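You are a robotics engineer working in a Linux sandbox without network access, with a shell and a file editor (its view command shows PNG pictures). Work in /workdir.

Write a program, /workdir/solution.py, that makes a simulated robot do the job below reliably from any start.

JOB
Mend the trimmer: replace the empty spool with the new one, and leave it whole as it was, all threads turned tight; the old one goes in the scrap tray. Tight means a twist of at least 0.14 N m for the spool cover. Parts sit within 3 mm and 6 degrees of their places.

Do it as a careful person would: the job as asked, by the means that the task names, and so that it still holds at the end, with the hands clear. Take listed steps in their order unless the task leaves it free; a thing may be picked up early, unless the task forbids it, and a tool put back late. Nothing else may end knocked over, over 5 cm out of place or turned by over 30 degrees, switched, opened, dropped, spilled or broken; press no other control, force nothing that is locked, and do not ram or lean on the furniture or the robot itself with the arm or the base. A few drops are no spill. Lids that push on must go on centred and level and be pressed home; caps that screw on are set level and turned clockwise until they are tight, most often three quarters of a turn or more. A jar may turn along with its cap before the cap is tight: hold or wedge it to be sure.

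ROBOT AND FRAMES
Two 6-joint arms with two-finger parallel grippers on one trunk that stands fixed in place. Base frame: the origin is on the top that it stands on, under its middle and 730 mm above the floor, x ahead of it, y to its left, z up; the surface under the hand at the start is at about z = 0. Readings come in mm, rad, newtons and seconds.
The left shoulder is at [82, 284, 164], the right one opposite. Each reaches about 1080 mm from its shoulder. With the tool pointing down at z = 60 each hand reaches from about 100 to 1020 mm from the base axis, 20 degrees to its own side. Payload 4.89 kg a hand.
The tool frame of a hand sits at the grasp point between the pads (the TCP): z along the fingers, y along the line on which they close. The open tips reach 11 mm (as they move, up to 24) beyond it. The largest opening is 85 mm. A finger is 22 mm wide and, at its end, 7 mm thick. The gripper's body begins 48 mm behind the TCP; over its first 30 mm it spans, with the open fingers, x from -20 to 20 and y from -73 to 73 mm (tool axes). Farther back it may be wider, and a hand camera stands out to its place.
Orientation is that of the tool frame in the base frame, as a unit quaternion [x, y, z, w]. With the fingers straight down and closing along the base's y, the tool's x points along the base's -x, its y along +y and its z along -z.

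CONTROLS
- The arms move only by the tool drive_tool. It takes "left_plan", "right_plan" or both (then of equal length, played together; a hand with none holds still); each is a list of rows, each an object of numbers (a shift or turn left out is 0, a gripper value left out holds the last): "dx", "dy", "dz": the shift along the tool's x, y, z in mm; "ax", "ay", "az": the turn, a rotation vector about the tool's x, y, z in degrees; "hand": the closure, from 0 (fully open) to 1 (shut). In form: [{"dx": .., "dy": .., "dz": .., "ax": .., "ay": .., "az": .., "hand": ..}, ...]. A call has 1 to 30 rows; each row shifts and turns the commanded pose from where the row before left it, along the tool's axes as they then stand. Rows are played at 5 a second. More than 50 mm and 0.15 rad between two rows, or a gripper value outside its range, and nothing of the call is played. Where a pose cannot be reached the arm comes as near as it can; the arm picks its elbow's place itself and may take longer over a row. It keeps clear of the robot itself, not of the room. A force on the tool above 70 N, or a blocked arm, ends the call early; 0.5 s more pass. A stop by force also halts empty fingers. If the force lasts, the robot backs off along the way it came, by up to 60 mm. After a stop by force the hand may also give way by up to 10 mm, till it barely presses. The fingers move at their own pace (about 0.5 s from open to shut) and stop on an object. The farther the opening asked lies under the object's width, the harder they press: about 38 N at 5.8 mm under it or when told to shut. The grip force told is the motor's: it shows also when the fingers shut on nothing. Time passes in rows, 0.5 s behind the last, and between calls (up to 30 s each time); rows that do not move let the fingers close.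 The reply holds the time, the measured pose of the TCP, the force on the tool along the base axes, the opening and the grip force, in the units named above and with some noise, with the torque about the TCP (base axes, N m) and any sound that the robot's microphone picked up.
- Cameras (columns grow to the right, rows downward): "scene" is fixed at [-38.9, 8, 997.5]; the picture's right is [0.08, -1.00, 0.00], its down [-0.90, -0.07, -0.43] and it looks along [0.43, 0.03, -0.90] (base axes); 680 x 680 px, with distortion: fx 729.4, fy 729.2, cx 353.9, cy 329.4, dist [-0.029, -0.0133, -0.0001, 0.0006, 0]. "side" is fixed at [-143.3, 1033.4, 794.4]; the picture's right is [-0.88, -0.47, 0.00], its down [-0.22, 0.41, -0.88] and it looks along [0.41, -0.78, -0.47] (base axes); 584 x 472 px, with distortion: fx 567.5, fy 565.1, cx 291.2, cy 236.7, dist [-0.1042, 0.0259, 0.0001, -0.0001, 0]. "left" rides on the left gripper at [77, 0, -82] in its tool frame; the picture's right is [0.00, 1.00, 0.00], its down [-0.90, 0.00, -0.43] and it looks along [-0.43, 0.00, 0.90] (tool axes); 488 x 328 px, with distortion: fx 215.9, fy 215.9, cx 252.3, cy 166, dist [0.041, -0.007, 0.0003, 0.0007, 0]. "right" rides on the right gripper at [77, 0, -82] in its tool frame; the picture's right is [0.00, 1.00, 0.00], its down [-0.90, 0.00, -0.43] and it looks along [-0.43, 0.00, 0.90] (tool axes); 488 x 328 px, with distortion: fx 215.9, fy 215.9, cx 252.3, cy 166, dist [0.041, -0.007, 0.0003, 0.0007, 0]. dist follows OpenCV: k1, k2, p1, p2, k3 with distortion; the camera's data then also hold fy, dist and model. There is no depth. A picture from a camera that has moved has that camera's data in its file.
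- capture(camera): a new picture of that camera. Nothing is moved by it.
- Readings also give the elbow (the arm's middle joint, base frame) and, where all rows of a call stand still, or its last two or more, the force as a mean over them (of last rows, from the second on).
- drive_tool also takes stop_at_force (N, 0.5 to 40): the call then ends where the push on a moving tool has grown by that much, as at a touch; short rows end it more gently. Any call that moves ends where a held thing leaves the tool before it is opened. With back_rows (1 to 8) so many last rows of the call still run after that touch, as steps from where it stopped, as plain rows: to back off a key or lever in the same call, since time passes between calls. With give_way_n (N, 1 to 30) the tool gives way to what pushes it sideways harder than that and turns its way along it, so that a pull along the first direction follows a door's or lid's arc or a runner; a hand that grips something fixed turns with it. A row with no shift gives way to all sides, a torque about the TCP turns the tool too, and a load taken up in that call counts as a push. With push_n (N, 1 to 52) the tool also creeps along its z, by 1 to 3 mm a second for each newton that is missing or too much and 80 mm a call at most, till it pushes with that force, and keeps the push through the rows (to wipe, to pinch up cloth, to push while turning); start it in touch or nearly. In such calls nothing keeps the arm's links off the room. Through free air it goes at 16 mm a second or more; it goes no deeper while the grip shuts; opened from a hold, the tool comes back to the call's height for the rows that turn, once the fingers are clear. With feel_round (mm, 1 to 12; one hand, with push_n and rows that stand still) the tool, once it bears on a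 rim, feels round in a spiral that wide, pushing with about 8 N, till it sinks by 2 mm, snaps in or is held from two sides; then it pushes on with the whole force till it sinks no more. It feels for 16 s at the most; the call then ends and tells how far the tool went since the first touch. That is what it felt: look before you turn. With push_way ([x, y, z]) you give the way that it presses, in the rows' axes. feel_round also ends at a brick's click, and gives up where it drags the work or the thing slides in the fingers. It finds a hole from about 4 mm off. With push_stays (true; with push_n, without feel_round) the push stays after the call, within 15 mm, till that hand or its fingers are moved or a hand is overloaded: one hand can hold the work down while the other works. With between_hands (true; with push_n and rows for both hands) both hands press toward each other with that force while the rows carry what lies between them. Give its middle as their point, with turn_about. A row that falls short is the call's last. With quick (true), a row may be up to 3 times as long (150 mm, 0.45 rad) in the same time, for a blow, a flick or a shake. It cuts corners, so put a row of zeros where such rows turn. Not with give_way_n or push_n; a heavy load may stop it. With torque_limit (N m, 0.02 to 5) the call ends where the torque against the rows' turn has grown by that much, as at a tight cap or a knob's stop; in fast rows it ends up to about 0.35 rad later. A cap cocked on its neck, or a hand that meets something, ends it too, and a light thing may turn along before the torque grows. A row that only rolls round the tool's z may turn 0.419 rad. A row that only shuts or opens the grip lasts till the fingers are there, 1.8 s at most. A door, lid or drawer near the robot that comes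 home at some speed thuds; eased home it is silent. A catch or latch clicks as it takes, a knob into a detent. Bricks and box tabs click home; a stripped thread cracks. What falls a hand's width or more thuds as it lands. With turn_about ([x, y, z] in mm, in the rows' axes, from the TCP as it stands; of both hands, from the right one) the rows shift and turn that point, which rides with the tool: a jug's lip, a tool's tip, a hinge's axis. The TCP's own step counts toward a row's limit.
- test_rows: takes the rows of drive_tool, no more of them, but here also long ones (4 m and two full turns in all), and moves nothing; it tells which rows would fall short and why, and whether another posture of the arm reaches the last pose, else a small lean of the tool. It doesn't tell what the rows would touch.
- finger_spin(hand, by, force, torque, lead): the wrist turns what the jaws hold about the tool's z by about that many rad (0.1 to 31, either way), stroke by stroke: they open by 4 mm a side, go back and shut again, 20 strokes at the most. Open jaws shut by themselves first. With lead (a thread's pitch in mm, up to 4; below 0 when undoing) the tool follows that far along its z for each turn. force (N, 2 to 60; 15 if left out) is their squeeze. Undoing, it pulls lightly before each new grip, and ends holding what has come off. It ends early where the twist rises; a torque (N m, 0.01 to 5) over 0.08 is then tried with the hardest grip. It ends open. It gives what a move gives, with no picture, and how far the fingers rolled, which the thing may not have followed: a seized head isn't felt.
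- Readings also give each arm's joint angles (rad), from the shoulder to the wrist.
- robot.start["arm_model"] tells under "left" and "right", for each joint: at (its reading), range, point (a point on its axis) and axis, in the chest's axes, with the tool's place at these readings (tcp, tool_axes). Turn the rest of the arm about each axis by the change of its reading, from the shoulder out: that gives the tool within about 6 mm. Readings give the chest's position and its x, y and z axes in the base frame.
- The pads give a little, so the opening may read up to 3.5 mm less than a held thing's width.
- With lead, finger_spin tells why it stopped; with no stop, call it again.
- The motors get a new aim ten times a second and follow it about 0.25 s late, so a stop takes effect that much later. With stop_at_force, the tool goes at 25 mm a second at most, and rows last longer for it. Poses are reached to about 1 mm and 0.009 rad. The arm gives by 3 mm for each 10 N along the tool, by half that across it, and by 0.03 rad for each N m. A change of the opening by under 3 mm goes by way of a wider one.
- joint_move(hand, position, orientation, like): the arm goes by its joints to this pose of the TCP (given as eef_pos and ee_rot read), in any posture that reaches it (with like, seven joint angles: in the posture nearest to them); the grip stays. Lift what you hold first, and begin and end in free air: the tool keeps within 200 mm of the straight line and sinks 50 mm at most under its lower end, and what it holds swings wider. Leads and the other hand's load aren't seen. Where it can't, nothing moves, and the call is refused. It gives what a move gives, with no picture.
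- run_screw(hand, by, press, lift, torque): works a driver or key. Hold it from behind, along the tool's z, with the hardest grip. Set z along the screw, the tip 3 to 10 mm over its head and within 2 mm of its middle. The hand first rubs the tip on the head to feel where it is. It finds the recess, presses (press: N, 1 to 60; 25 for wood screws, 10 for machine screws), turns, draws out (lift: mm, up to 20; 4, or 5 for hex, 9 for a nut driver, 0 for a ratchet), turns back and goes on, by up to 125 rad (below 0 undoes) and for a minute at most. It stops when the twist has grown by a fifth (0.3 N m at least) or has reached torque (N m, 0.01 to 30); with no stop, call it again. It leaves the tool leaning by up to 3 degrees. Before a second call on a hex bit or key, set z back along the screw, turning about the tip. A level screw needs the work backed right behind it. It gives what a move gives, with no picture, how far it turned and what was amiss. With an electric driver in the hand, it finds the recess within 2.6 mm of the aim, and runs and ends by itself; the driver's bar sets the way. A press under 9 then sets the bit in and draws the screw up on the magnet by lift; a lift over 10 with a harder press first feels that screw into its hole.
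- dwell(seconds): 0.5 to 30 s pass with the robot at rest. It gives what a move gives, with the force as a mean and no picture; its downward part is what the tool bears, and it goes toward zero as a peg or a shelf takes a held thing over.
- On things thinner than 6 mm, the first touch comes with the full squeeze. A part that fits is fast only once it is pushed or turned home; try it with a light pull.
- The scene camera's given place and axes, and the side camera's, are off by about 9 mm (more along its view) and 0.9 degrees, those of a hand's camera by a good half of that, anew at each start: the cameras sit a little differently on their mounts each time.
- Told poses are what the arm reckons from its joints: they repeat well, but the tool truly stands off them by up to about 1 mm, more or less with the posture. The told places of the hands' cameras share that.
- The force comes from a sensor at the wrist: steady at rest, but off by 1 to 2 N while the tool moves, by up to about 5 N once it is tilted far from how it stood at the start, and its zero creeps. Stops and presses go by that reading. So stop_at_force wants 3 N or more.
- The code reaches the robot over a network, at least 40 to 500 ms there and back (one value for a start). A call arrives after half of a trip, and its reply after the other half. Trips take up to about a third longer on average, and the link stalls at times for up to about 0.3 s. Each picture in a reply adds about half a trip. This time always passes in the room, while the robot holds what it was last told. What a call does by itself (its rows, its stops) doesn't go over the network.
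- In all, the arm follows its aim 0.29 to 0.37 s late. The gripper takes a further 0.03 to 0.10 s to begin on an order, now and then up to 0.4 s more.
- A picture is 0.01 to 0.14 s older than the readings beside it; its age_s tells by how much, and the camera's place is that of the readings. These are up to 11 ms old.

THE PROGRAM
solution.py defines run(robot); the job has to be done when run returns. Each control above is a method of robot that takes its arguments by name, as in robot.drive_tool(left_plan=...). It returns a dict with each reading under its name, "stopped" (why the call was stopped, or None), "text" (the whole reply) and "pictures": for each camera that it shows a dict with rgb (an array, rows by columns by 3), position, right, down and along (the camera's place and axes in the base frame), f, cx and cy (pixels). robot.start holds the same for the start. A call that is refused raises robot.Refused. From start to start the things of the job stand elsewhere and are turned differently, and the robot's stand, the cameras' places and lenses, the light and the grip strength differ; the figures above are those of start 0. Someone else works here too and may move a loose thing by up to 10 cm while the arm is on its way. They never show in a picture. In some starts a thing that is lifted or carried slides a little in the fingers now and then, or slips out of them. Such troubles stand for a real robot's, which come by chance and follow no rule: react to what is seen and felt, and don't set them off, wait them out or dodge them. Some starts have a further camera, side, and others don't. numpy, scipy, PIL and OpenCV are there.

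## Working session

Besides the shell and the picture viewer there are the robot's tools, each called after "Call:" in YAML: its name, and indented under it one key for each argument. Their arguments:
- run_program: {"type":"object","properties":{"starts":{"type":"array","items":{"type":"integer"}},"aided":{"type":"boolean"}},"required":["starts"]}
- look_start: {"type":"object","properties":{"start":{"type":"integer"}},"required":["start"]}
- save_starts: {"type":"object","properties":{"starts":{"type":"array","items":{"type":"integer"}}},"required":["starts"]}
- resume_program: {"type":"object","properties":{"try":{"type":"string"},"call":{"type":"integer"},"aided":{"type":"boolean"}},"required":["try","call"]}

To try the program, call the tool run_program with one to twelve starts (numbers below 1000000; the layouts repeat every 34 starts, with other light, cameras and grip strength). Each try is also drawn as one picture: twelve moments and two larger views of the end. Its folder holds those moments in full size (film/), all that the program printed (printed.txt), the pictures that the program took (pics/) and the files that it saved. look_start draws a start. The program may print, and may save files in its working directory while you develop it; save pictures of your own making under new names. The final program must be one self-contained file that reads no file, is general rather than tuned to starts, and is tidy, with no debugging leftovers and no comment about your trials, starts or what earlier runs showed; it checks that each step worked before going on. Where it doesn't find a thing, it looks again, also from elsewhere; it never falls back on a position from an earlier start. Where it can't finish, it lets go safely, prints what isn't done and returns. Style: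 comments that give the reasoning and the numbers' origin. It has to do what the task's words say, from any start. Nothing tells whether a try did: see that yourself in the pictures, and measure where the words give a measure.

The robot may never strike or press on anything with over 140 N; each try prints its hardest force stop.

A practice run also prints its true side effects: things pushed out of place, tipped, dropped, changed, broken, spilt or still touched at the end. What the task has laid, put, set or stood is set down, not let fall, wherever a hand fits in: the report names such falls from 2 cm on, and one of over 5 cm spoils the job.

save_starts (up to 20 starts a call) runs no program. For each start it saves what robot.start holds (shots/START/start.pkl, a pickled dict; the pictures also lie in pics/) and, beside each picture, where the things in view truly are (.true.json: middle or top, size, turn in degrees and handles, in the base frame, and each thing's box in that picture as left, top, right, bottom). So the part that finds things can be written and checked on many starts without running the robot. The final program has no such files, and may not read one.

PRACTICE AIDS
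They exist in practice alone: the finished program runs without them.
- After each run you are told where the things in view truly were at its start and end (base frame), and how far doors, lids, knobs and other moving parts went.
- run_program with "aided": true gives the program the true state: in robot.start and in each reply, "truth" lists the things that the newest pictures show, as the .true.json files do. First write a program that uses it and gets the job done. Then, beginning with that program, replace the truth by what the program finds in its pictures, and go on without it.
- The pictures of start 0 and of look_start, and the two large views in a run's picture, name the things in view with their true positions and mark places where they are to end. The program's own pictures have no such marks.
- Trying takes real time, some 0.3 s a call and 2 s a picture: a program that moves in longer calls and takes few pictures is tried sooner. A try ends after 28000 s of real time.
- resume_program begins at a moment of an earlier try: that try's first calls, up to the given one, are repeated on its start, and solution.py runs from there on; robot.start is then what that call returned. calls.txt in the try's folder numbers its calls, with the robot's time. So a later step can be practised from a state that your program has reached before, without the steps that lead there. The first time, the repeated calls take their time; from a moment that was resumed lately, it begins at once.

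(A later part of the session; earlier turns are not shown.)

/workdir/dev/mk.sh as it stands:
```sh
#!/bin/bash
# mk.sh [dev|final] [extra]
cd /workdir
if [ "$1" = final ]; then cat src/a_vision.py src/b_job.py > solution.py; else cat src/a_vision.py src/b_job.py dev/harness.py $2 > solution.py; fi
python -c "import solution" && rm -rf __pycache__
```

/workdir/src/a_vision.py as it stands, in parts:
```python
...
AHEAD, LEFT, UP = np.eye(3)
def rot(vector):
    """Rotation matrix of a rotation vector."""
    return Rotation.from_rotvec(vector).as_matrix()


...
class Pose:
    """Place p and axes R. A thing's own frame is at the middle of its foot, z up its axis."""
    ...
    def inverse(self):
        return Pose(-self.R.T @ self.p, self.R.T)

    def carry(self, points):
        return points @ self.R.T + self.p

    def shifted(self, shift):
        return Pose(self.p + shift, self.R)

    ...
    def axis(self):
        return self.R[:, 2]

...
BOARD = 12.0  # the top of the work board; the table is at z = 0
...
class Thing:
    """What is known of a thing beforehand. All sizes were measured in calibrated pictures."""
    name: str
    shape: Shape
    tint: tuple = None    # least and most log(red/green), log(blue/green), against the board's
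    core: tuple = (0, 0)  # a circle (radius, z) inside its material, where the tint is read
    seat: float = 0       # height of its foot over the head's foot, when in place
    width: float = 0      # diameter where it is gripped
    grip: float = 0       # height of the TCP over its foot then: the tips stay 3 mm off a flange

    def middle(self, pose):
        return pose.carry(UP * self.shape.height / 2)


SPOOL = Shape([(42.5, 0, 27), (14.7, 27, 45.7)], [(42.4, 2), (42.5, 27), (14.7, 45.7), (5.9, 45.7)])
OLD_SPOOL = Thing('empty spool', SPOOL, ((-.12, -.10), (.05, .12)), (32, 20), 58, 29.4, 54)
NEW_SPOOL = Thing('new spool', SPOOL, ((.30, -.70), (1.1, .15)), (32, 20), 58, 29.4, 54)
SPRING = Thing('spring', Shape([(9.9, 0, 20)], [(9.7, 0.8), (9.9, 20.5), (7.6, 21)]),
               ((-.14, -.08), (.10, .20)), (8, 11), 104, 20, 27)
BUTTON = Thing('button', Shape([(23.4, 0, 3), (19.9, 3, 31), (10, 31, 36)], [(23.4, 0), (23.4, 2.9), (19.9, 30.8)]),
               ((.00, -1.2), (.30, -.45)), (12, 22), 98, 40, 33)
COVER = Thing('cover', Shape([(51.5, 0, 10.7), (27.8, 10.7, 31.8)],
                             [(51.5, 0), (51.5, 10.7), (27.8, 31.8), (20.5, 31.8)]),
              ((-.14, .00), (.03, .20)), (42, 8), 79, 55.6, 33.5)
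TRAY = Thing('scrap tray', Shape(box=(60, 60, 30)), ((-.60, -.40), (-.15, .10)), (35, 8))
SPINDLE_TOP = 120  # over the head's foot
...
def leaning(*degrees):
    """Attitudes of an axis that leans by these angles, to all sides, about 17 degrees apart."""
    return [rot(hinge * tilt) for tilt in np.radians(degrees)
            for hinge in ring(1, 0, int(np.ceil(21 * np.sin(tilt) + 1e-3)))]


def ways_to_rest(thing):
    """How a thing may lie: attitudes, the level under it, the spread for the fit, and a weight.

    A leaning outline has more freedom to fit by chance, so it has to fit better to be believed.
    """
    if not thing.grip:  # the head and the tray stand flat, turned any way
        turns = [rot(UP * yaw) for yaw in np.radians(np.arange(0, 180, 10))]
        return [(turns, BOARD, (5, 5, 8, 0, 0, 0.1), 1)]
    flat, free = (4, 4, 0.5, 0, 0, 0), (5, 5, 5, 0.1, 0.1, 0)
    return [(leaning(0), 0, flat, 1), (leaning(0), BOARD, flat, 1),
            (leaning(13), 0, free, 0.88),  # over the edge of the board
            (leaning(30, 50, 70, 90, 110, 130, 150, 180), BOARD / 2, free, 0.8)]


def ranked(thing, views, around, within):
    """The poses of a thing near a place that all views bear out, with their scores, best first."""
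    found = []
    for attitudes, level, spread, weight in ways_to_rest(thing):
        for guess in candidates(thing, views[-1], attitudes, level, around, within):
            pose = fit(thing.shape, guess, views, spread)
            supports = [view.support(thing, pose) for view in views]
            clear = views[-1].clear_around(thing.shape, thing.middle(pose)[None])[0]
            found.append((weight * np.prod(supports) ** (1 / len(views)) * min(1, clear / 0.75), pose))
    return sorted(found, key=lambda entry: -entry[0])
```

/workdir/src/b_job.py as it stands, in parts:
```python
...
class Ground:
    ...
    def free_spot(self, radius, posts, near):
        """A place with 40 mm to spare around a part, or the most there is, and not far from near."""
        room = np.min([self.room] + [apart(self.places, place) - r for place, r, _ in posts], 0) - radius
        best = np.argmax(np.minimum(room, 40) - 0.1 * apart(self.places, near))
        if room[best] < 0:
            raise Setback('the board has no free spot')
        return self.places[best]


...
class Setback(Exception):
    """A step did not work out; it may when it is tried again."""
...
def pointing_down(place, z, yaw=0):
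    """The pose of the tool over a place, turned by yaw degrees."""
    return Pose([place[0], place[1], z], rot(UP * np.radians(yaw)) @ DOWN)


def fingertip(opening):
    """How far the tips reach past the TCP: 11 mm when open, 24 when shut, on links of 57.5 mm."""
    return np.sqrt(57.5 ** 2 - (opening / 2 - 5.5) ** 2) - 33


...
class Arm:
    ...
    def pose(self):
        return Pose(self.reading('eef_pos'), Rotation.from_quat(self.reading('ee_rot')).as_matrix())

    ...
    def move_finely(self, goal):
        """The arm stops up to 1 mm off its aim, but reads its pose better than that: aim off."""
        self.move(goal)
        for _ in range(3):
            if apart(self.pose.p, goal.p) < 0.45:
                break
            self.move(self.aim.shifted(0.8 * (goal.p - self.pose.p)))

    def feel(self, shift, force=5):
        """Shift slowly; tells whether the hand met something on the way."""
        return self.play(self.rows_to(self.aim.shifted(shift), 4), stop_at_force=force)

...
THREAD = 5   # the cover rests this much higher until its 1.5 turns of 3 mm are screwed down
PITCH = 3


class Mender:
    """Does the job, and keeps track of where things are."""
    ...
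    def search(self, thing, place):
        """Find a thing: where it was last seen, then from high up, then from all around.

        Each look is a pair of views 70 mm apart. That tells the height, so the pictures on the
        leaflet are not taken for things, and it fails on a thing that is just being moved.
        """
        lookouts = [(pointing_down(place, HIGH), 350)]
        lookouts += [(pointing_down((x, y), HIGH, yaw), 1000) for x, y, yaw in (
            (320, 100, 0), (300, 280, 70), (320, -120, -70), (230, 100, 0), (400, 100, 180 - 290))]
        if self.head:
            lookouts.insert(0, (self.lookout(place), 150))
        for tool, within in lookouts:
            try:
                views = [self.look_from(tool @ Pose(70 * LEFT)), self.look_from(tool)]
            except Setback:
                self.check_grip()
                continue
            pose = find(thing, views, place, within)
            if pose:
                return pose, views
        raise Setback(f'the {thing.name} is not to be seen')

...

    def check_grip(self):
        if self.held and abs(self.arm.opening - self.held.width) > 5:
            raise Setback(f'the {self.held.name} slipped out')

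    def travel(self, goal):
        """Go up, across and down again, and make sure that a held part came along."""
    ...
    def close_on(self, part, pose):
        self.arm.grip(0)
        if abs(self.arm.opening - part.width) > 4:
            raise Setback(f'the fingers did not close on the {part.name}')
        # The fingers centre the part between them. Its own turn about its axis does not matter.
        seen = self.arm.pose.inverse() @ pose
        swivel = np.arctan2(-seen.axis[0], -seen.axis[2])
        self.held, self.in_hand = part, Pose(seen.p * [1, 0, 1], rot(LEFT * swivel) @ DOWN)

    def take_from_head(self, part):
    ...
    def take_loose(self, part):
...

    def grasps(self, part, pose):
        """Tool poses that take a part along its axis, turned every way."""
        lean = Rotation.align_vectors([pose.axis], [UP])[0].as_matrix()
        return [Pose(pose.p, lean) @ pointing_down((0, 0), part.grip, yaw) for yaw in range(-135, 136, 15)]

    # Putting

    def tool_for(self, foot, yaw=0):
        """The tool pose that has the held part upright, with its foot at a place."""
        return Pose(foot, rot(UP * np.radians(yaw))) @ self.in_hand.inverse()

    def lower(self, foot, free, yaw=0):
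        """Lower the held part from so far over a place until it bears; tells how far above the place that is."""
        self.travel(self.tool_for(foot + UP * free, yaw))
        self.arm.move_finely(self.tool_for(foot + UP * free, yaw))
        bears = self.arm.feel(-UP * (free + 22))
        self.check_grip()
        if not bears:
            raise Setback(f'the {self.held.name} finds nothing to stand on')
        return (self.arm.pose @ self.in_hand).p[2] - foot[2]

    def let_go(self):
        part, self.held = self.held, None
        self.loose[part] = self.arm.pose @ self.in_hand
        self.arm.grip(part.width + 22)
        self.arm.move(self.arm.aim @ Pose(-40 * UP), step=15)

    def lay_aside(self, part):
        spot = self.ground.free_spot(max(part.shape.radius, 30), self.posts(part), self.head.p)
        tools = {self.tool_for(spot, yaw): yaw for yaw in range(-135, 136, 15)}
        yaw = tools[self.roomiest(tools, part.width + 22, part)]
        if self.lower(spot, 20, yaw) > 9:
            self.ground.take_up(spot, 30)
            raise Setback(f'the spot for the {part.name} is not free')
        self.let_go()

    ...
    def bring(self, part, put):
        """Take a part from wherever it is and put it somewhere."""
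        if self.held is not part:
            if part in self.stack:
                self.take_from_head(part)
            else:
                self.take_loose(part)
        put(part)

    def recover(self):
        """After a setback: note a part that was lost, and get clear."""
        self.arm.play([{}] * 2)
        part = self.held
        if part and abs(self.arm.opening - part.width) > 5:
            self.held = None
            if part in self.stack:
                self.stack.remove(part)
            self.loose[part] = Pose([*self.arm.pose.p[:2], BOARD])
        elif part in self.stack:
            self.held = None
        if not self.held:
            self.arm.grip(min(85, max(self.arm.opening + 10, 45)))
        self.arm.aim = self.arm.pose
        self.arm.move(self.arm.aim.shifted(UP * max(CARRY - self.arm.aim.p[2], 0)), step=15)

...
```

```bash
cd /workdir/src; python - <<'E'
s=open('a_vision.py').read()
s=s.replace("((-.60, -.40), (-.15, .10)), (35, 8))","((-.60, -.40), (-.12, .10)), (56, 26))")
s=s.replace("""the tips stay 3 mm off a flange
""","""the tips stay 3 mm off a flange
    lean: float = 0       # the largest lean (degrees) in which the fingers can still get at it
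""")
s=s.replace("58, 29.4, 54)","58, 29.4, 54, 110)").replace("104, 20, 27)","104, 20, 27, 90)").replace("98, 40, 33)","98, 40, 33, 180)").replace("79, 55.6, 33.5)","79, 55.6, 33.5, 70)")
a=s.index("    flat, free = (4, 4"); b=s.index("def ranked")
s=s[:a]+'''    flat, free = (4, 4, 0.5, 0, 0, 0), (5, 5, 5, 0.1, 0.1, 0)
    fallen = leaning(*(tilt for tilt in (30, 50, 70, 90, 110, 180) if tilt <= thing.lean))
    return [(leaning(0), 0, flat, 1), (leaning(0), BOARD, flat, 1),
            (leaning(0), 20, (5, 5, 8, 0, 0, 0), 0.88),  # in the tray, or on the head's plate
            (leaning(13), 0, free, 0.88),                # over the edge of the board
            (fallen, BOARD / 2, free, 0.8)]


'''+s[b:]
open('a_vision.py','w').write(s)

s=open('b_job.py').read()
s=s.replace("np.minimum(room, 40)","np.minimum(room, 50)").replace("with 40 mm to spare","with 50 mm to spare")
a=s.index("    def grasps("); b=s.index("    def let_go")
s=s[:a]+'''    def grasps(self, part, pose):
        """Tool poses that take a part: along its axis, turned any way, unless it has fallen over."""
        if pose.tilt < LEAN:
            lean = Rotation.align_vectors([pose.axis], [UP])[0].as_matrix()
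            return [Pose(pose.p, lean) @ pointing_down((0, 0), part.grip, yaw) for yaw in YAWS]
        # Then the tool leans toward its top as far as it may, so that leaning the other way stands
        # it up. The tips go 3 mm past its axis, half a finger's width above their usual place.
        toward = np.degrees(np.arctan2(pose.axis[1], pose.axis[0]))
        pads = pose.carry(UP * (part.grip - fingertip(part.width) + 11))
        return [Pose(pads, rot(rot(UP * np.radians(way)) @ LEFT * LEAN))
                @ pointing_down((0, 0), fingertip(part.width) - 3, way + flip)
                for way in (YAWS if pose.tilt > 2.8 else [toward]) for flip in (0, 180)
                if abs((way + flip + 180) % 360 - 180) <= max(YAWS)]

    # Putting

    def tool_for(self, place, yaw=0):
        """The tool pose that has the held part on a place, as upright as the tool's lean allows."""
        swivel = np.arctan2(-self.in_hand.axis[0], -self.in_hand.axis[2])
        part = Pose(place, rot(UP * np.radians(yaw)) @ rot(LEFT * (swivel - np.clip(swivel, -LEAN, LEAN))))
        return part.shifted(UP * (place[2] - self.held.lowest(part))) @ self.in_hand.inverse()

    def lower(self, place, free, yaw=0):
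        """Lower the held part from so far over a place until it bears; tells how far above the place that is."""
        self.travel(self.tool_for(place + UP * free, yaw))
        self.arm.move_finely(self.tool_for(place + UP * free, yaw))
        bears = self.arm.feel(-UP * (free + 22))
        self.check_grip()
        if not bears:
            raise Setback(f'the {self.held.name} finds nothing to stand on')
        return self.held.lowest(self.arm.pose @ self.in_hand) - place[2]

'''+s[b:]
s=s.replace("for yaw in range(-135, 136, 15)}","for yaw in YAWS}")
s=s.replace("PITCH = 3\n","""PITCH = 3
LEAN = 0.68  # leaning by 39 degrees, the tool still keeps its camera off the board
YAWS = range(-135, 136, 15)  # turns of the tool (degrees) that are within the wrist's range
""")
s=s.replace('''        if self.held is not part:
            if part in self.stack:
                self.take_from_head(part)
            else:
                self.take_loose(part)
        put(part)
''','''        if self.held is not part:
            if part in self.stack:
                self.take_from_head(part)
            else:
                self.take_loose(part)
        if self.in_hand.tilt < np.pi - 0.35:
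            self.lay_aside(part)
            raise Setback(f'the {part.name} was held askew, and is set down for a new grip')
        put(part)
''')
s=s.replace('''        if abs(self.arm.opening - part.width) > 4:
            raise''','''        if not self.fills_grip(part):
            raise''')
s=s.replace('''    def check_grip(self):
        if self.held and abs(self.arm.opening - self.held.width) > 5:''','''    def fills_grip(self, part):
        """Pads give by up to 3.5 mm; the button may be held by its flange, which is 7 mm wider."""
        return -4.5 < self.arm.opening - part.width < 9

    def check_grip(self):
        if self.held and not self.fills_grip(self.held):''')
s=s.replace("if part and abs(self.arm.opening - part.width) > 5:","if part and not self.fills_grip(part):")
s=s.replace("(400, 100, 180 - 290)","(400, 100, -110)")
open('b_job.py','w').write(s)
s=open('a_vision.py').read()
s=s.replace('''self.shape.height / 2)

''','''self.shape.height / 2)

    def lowest(self, pose):
        return pose.carry(self.shape.hull)[:, 2].min()

''',1)
open('a_vision.py','w').write(s)
E
grep -n "def lowest" -B6 -A3 a_vision.py; ../dev/mk.sh dev
```

```text
132-    grip: float = 0       # height of the TCP over its foot then: the tips stay 3 mm off a flange
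133-    lean: float = 0       # the largest lean (degrees) in which the fingers can still get at it
134-
135-    def middle(self, pose):
136-        return pose.carry(UP * self.shape.height / 2)
137-
138:    def lowest(self, pose):
139-        return pose.carry(self.shape.hull)[:, 2].min()
140-
141-
```

Call:
run_program:
  starts: [24,25]
  aided: true

```text
start 24: the program ran to its end; ended at 902 s after 599 calls; force stops 0; side effects: none; picture: runs/015_start24/film.png
truly, at the start (base frame, mm): new spool middle [209.0, -57.0, 32.0], turned -94.0 degrees; bump button middle [360.0, 130.0, 129.0], turned -90.0 degrees; spool cover middle [360.0, 130.0, 107.0], turned -90.0 degrees; scrap tray top [425.0, -145.0, 16.0], turned 90.0 degrees; leaflet middle [620.0, 210.0, 133.0], turned -91.0 degrees; scrap tray middle [425.0, -145.0, 27.0], turned -90.0 degrees; trimmer head middle [395.0, 130.0, 72.0], turned -90.0 degrees
truly, at the end (base frame, mm): new spool middle [209.0, -57.0, 32.0], turned -94.0 degrees; coil spring middle [425.0, 0.0, 23.0], turned -90.0 degrees; bump button middle [330.0, -19.0, 31.0], turned -90.0 degrees; spool cover middle [334.0, 310.0, 28.0], turned 87.0 degrees; empty spool middle [428.0, -145.0, 39.0], turned -83.0 degrees; scrap tray top [425.0, -145.0, 16.0], turned 90.0 degrees; scrap tray middle [425.0, -145.0, 27.0], turned -90.0 degrees; blue t-shirt middle [333.0, -453.0, 48.0], its own corners (two of the hem, then the upper outer ends) [[427.0, -444.0, 8.0], [323.0, -472.0, 6.0], [414.0, -324.0, 16.0], [402.0, -512.0, 5.0]], the middle of its top edge [223.0, -420.0, 9.0], 12% lying open; trimmer head middle [395.0, 130.0, 72.0], turned -90.0 degrees; washing basket middle [325.0, -430.0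, 43.0], turned -90.0 degrees; grease tin middle [670.0, -290.0, 31.0], turned -90.0 degrees; cream work board middle [365.0, 130.0, 6.0], turned -90.0 degrees; hand cleaner tin middle [660.0, -410.0, 50.0], turned -90.0 degrees
269 put the empty spool in the tray: the scrap tray does not stay put
361 put the empty spool in the tray: the scrap tray does not stay put
451 put the empty spool in the tray: the scrap tray does not stay put
540 put the empty spool in the tray: the scrap tray does not stay put
628 put the empty spool in the tray: the scrap tray does not stay put
719 put the empty spool in the tray: the scrap tray does not stay put
807 put the empty spool in the tray: the scrap tray does not stay put
897 put the empty spool in the tray: the scrap tray does not stay put
902 Not done: put the empty spool in the tray; put the new spool on; put the spring on; put the button on; put the cover on; tighten the cover

start 25: the program ran to its end; ended at 437 s after 279 calls; force stops 0; side effects: head button is still touched; picture: runs/015_start25/film.png
truly, at the start (base frame, mm): new spool middle [231.0, -23.0, 35.0], turned -18.0 degrees; bump button middle [360.0, 130.0, 129.0], turned -90.0 degrees; spool cover middle [360.0, 130.0, 107.0], turned -90.0 degrees; scrap tray top [425.0, -145.0, 16.0], turned 90.0 degrees; scrap tray middle [425.0, -145.0, 27.0], turned -90.0 degrees; grease tin middle [670.0, -290.0, 31.0], turned -90.0 degrees; leaflet middle [615.0, 130.0, 133.0], turned -90.0 degrees; hand cleaner tin middle [660.0, -410.0, 50.0], turned -90.0 degrees; trimmer head middle [395.0, 130.0, 72.0], turned -90.0 degrees
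truly, at the end (base frame, mm): new spool middle [358.0, 130.0, 93.0], turned -22.0 degrees; coil spring middle [358.0, 130.0, 127.0], turned -89.0 degrees; bump button middle [359.0, 131.0, 203.0], turned -101.0 degrees; spool cover middle [336.0, 311.0, 28.0], turned 90.0 degrees; empty spool middle [426.0, -145.0, 39.0], turned -96.0 degrees; scrap tray top [425.0, -145.0, 16.0], turned 90.0 degrees; trimmer head middle [394.0, 130.0, 72.0], turned -90.0 degrees; cream work board middle [365.0, 130.0, 6.0], turned -90.0 degrees; leaflet middle [615.0, 130.0, 133.0], turned -90.0 degrees; scrap tray middle [425.0, -145.0, 27.0], turned -90.0 degrees; blue t-shirt middle [333.0, -453.0, 48.0], its own corners (two of the hem, then the upper outer ends) [[427.0, -444.0, 8.0], [323.0, -472.0, 6.0], [414.0, -324.0, 16.0], [402.0, -512.0, 5.0]], the middle of its top edge [223.0, -420.0, 9.0], 12% lying open; washing basket middle [325.0, -430.0, 43.0], turned -90.0 degrees; hand cleaner tin middle [660.0, -410.0, 50.0], turned -90.0 degrees
361 put the button on: the button does not go home
372 put the button on: the button does not go home
382 put the button on: the button does not go home
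392 put the button on: the button does not go home
402 put the button on: the button does not go home
412 put the button on: the button does not go home
422 put the button on: the button does not go home
434 put the button on: the button does not go home
437 Not done: put the button on; put the cover on; tighten the cover
```

```bash
cd /workdir; sed -n 20,42p runs/015_start24/out.txt | cut -c1-170; echo; sed -n 26,72p runs/015_start25/out.txt | grep -v " stop " | cut -c1-170
```

```text
 214.8 c94 p13   grip empty spool CHANGED [ 0.8  -0.17 65.57] sw 0.4 err [-0.75  0.65  0.03] tilt 0/1 at [510.0, -79.0, 172.0]
 216.7 c96 p14   grip empty spool  [ 0.8  -0.17 65.57] sw 0.4 err [-0.55  0.55  0.33] tilt 0/1 at [510.0, -149.0, 172.0]
 216.7 c96 p14  ranked scrap tray 2 w 150 0.62 err [0.62 0.47 2.02] tilt 0/0 at [425.0, -145.0, 27.0] other [0.14] 0.1s
 226.7 c101 p14   stop drive_tool stopped in row 13 (left hand): the force on the tool changed by as muc [426.8, -144.3, 81.9] [-0.3, -0.2, 0.1] [0.02, -0.04, -0.02] 30.0
 226.7 c101 p14  lower empty spool [ 425.62 -144.53   14.02] above 2.1 off [-0.14  0.32] ()
 236.1 c108 p16  ranked scrap tray 2 w 150 0.20 err [-18.26   0.05   2.45] tilt 0/0 at [425.0, -145.0, 27.0] other [0.15] 0.1s
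 240.4 c112 p18  ranked scrap tray 2 w 350 0.80 err [ 0.54  0.17 -1.27] tilt 0/0 at [425.0, -145.0, 27.0] other [0.] 0.1s
 245.7 c116 p20  ranked scrap tray 2 w 150 0.16 err [  1.06 -20.21  -1.93] tilt 0/0 at [425.0, -145.0, 27.0] other [0.15] 0.1s
 250.0 c120 p22  ranked scrap tray 2 w 350 0.80 err [ 0.8   0.16 -1.43] tilt 0/0 at [425.0, -145.0, 27.0] other [0.] 0.1s
 255.3 c124 p24  ranked scrap tray 2 w 150 0.14 err [ 1.44 18.06 -1.41] tilt 0/0 at [425.0, -145.0, 27.0] other [0.13] 0.1s
 259.6 c128 p26  ranked scrap tray 2 w 350 0.79 err [ 0.72  0.25 -1.5 ] tilt 0/0 at [425.0, -145.0, 27.0] other [0.] 0.1s
 265.0 c132 p28  ranked scrap tray 2 w 150 0.15 err [  0.86 -17.12  -1.7 ] tilt 0/0 at [425.0, -145.0, 27.0] other [0.12] 0.1s
 269.3 c136 p30  ranked scrap tray 2 w 350 0.83 err [ 0.46  0.02 -1.46] tilt 0/0 at [425.0, -145.0, 27.0] other [0.] 0.1s
 269.3 c136 p30 PRINT put the empty spool in the tray: the scrap tray does not stay put
 279.0 c143 p32  ranked empty spool 2 w 150 0.63 err [-1.33  0.02  0.58] tilt 1/0 at [427.0, -144.0, 39.0] other [0.21] 1.5s
 284.4 c146 p33  ranked empty spool 3 w 35 0.67 err [-1.35 -0.    0.7 ] tilt 0/0 at [427.0, -144.0, 39.0] other [0.17] 0.7s
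 296.9 c155 p34   support take_loose empty spool 0.61 err [-1.28 -0.25  0.7 ] tilt 0/0 at [427.0, -144.0, 39.0]
 298.7 c156 p34  closed empty spool 30.0 [ 0.05  0.   54.7 ] F [-0.2  0.   0.5] yaw -0
 304.3 c159 p35   grip empty spool  [ 0.05  0.   54.7 ] sw -0.0 err [-1.45 -0.66  0.4 ] tilt 0/0 at [512.0, -74.0, 184.0]
 306.1 c161 p36   grip empty spool  [ 0.05  0.   54.7 ] sw -0.0 err [-0.55  0.34  1.  ] tilt 0/0 at [511.0, -145.0, 183.0]
 306.1 c161 p36  ranked scrap tray 2 w 150 0.68 err [0.61 0.27 1.93] tilt 0/0 at [425.0, -145.0, 27.0] other [0.16] 0.2s
 318.7 c168 p36   stop drive_tool stopped in row 13 (left hand): the force on the tool changed by as muc [425.8, -145.0, 71.2] [0.1, -0.6, 1.6] [0.04, -0.04, 0.0] 30.0
 318.7 c168 p36  lower empty spool [ 425.61 -144.73   13.93] above 2.6 off [ 0.14 -0.27] ()

 227.4 c116 p18  ranked scrap tray 2 w 350 0.67 err [7.46 0.54 4.87] tilt 0/0 at [425.0, -145.0, 27.0] other [] 0.1s
 232.2 c120 p20  ranked scrap tray 2 w 150 0.21 err [-15.66   0.2    1.42] tilt 0/0 at [425.0, -145.0, 27.0] other [0.19] 0.1s
 236.1 c124 p22  ranked scrap tray 2 w 350 0.41 err [19.85  1.41 -4.06] tilt 0/0 at [425.0, -145.0, 27.0] other [0.27] 0.1s
 240.9 c128 p24  ranked scrap tray 2 w 150 0.38 err [21.2  -0.2  -0.12] tilt 0/0 at [425.0, -145.0, 27.0] other [0.15] 0.2s
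 245.5 c132 p26  ranked new spool 2 w 150 0.75 err [ 0.79  0.85 -0.14] tilt 0/0 at [231.0, -23.0, 35.0] other [0.15] 0.4s
 249.2 c135 p27  ranked new spool 3 w 35 0.76 err [ 0.78  0.77 -0.2 ] tilt 0/0 at [231.0, -23.0, 35.0] other [0.15] 0.6s
 261.4 c145 p28   support take_loose new spool 0.66 err [ 0.8   0.48 -0.2 ] tilt 0/0 at [231.0, -23.0, 35.0]
 263.1 c146 p28  closed new spool 30.0 [ 0.43 -0.   53.9 ] F [-0.4  0.4  0.8] yaw 0
 268.6 c149 p29   grip new spool CHANGED [-0.45  0.03 54.99] sw -1.3 err [ 2.13  0.83 -0.3 ] tilt 1/0 at [442.0, 131.0, 184.0]
 268.6 c149 p29   support review_head head 0.61 err [1.15 1.08 0.  ]
 280.4 c156 p29  lower new spool [360.15 131.08  70.  ] above -0.6 off [ 0.32 -0.03] ()
 284.4 c160 p30   support review_head head 0.66 err [0.82 1.17 0.  ]
 284.4 c160 p30   support put_on_head new spool 0.66 err [1.52 1.12 0.  ] tilt 0/0 at [358.0, 130.0, 93.0]
 287.7 c164 p32  ranked spring 2 w 150 0.41 err [1.18 0.79 0.03] tilt 0/0 at [435.0, 6.0, 23.0] other [0.13] 0.6s
 292.1 c167 p33  ranked spring 3 w 35 0.41 err [ 0.84  0.89 -0.01] tilt 0/0 at [435.0, 6.0, 23.0] other [0.06] 0.3s
 302.0 c175 p34   support take_loose spring 0.54 err [ 0.56  0.58 -0.01] tilt 0/0 at [435.0, 6.0, 23.0]
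 303.9 c176 p34  closed spring 20.0 [ 0.16 -0.   27.81] F [-0.1  0.   0.5] yaw -0
 309.0 c179 p35   grip spring  [ 0.16 -0.   27.81] sw -0.0 err [-0.26  0.57 -0.01] tilt 0/1 at [444.0, 130.0, 199.0]
 309.0 c179 p35   support review_head head 0.57 err [0.07 1.09 0.  ]
 319.0 c186 p35  lower spring [359.07 131.09 116.  ] above -0.4 off [ 0.28 -0.55] ()
 322.9 c190 p36   support review_head head 0.69 err [0.56 1.21 0.  ]
 322.9 c190 p36   support put_on_head spring 0.54 err [-0.1  1.  -0. ] tilt 0/0 at [359.0, 130.0, 127.0]
 326.1 c194 p38  ranked button 2 w 150 0.67 err [ 0.86  0.51 -0.06] tilt 0/0 at [345.0, -14.0, 31.0] other [0.] 0.4s
 330.3 c197 p39  ranked button 3 w 35 0.69 err [ 0.78  0.42 -0.22] tilt 0/0 at [345.0, -14.0, 31.0] other [0.] 0.5s
 343.4 c208 p40   support take_loose button 0.66 err [ 1.24  0.47 -0.22] tilt 0/0 at [345.0, -14.0, 31.0]
 345.1 c209 p40  closed button 40.0 [-0.18  0.   33.01] F [-0.4 -0.4  1. ] yaw 0
 351.6 c212 p41   grip button CHANGED [-1.78  0.03 31.65] sw 8.0 err [0.05 0.36 0.37] tilt 8/0 at [444.0, 132.0, 202.0]
 351.6 c212 p41   support review_head head 0.65 err [0.6  0.84 0.  ]
 361.3 c219 p41  lower button [359.6  130.84 110.  ] above 8.6 off [0.17 0.06] ()
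 361.3 c219 p41 PRINT put the button on: the button does not go home
 365.7 c223 p42   grip button  [-1.78  0.03 31.65] sw 8.0 err [0.37 0.16 0.86] tilt 8/0 at [443.0, 131.0, 201.0]
 365.7 c223 p42   support review_head head 0.63 err [0.4  0.98 0.  ]
 372.3 c227 p42  lower button [359.4  130.98 110.  ] above 8.3 off [0.13 0.09] ()
 372.3 c227 p42 PRINT put the button on: the button does not go home
 376.6 c231 p43   grip button CHANGED [-7.63 -0.12 35.16] sw 19.1 err [ 2.27 -0.03 -4.14] tilt 19/0 at [444.0, 131.0, 202.0]
 376.6 c231 p43   support review_head head 0.64 err [ 0.5   0.72 -0.  ]
 382.3 c235 p43  lower button [359.5  130.72 110.  ] above 27.9 off [0.36 0.12] ()
 382.3 c235 p43 PRINT put the button on: the button does not go home
 386.2 c239 p44   grip button  [-7.63 -0.12 35.16] sw 19.1 err [ 2.11  0.2  -4.24] tilt 19/0 at [443.0, 130.0, 202.0]
 386.2 c239 p44   support review_head head 0.68 err [ 0.6   1.03 -0.  ]
 391.8 c243 p44  lower button [359.6  131.03 110.  ] above 27.7 off [ 0.16 -0.22] ()
```

```bash
cd /workdir; ls; wc -l src/*.py dev/*.py; cat dev/mk.sh
```

```text
dev
mont.py
pics
runs
shots
solution.py
src
start0
view
  394 src/a_vision.py
  517 src/b_job.py
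   87 dev/ba.py
   69 dev/base.py
    8 dev/data.py
   21 dev/e1.py
   16 dev/e2.py
   17 dev/e3.py
  105 dev/e4.py
   10 dev/events.py
   65 dev/harness.py
   38 dev/lib.py
    3 dev/quiet.py
   14 dev/s1.py
   15 dev/s2.py
   11 dev/s3.py
   16 dev/sheet.py
   24 dev/t1.py
   23 dev/t10.py
   15 dev/t2.py
   15 dev/t3.py
   25 dev/t4.py
    3 dev/t5.py
   27 dev/t6.py
   24 dev/t7.py
   12 dev/t8.py
   29 dev/t9.py
  157 dev/vis.py
 1760 total
#!/bin/bash
# mk.sh [dev|final] [extra]
cd /workdir
if [ "$1" = final ]; then cat src/a_vision.py src/b_job.py > solution.py; else cat src/a_vision.py src/b_job.py dev/harness.py $2 > solution.py; fi
python -c "import solution" && rm -rf __pycache__
```

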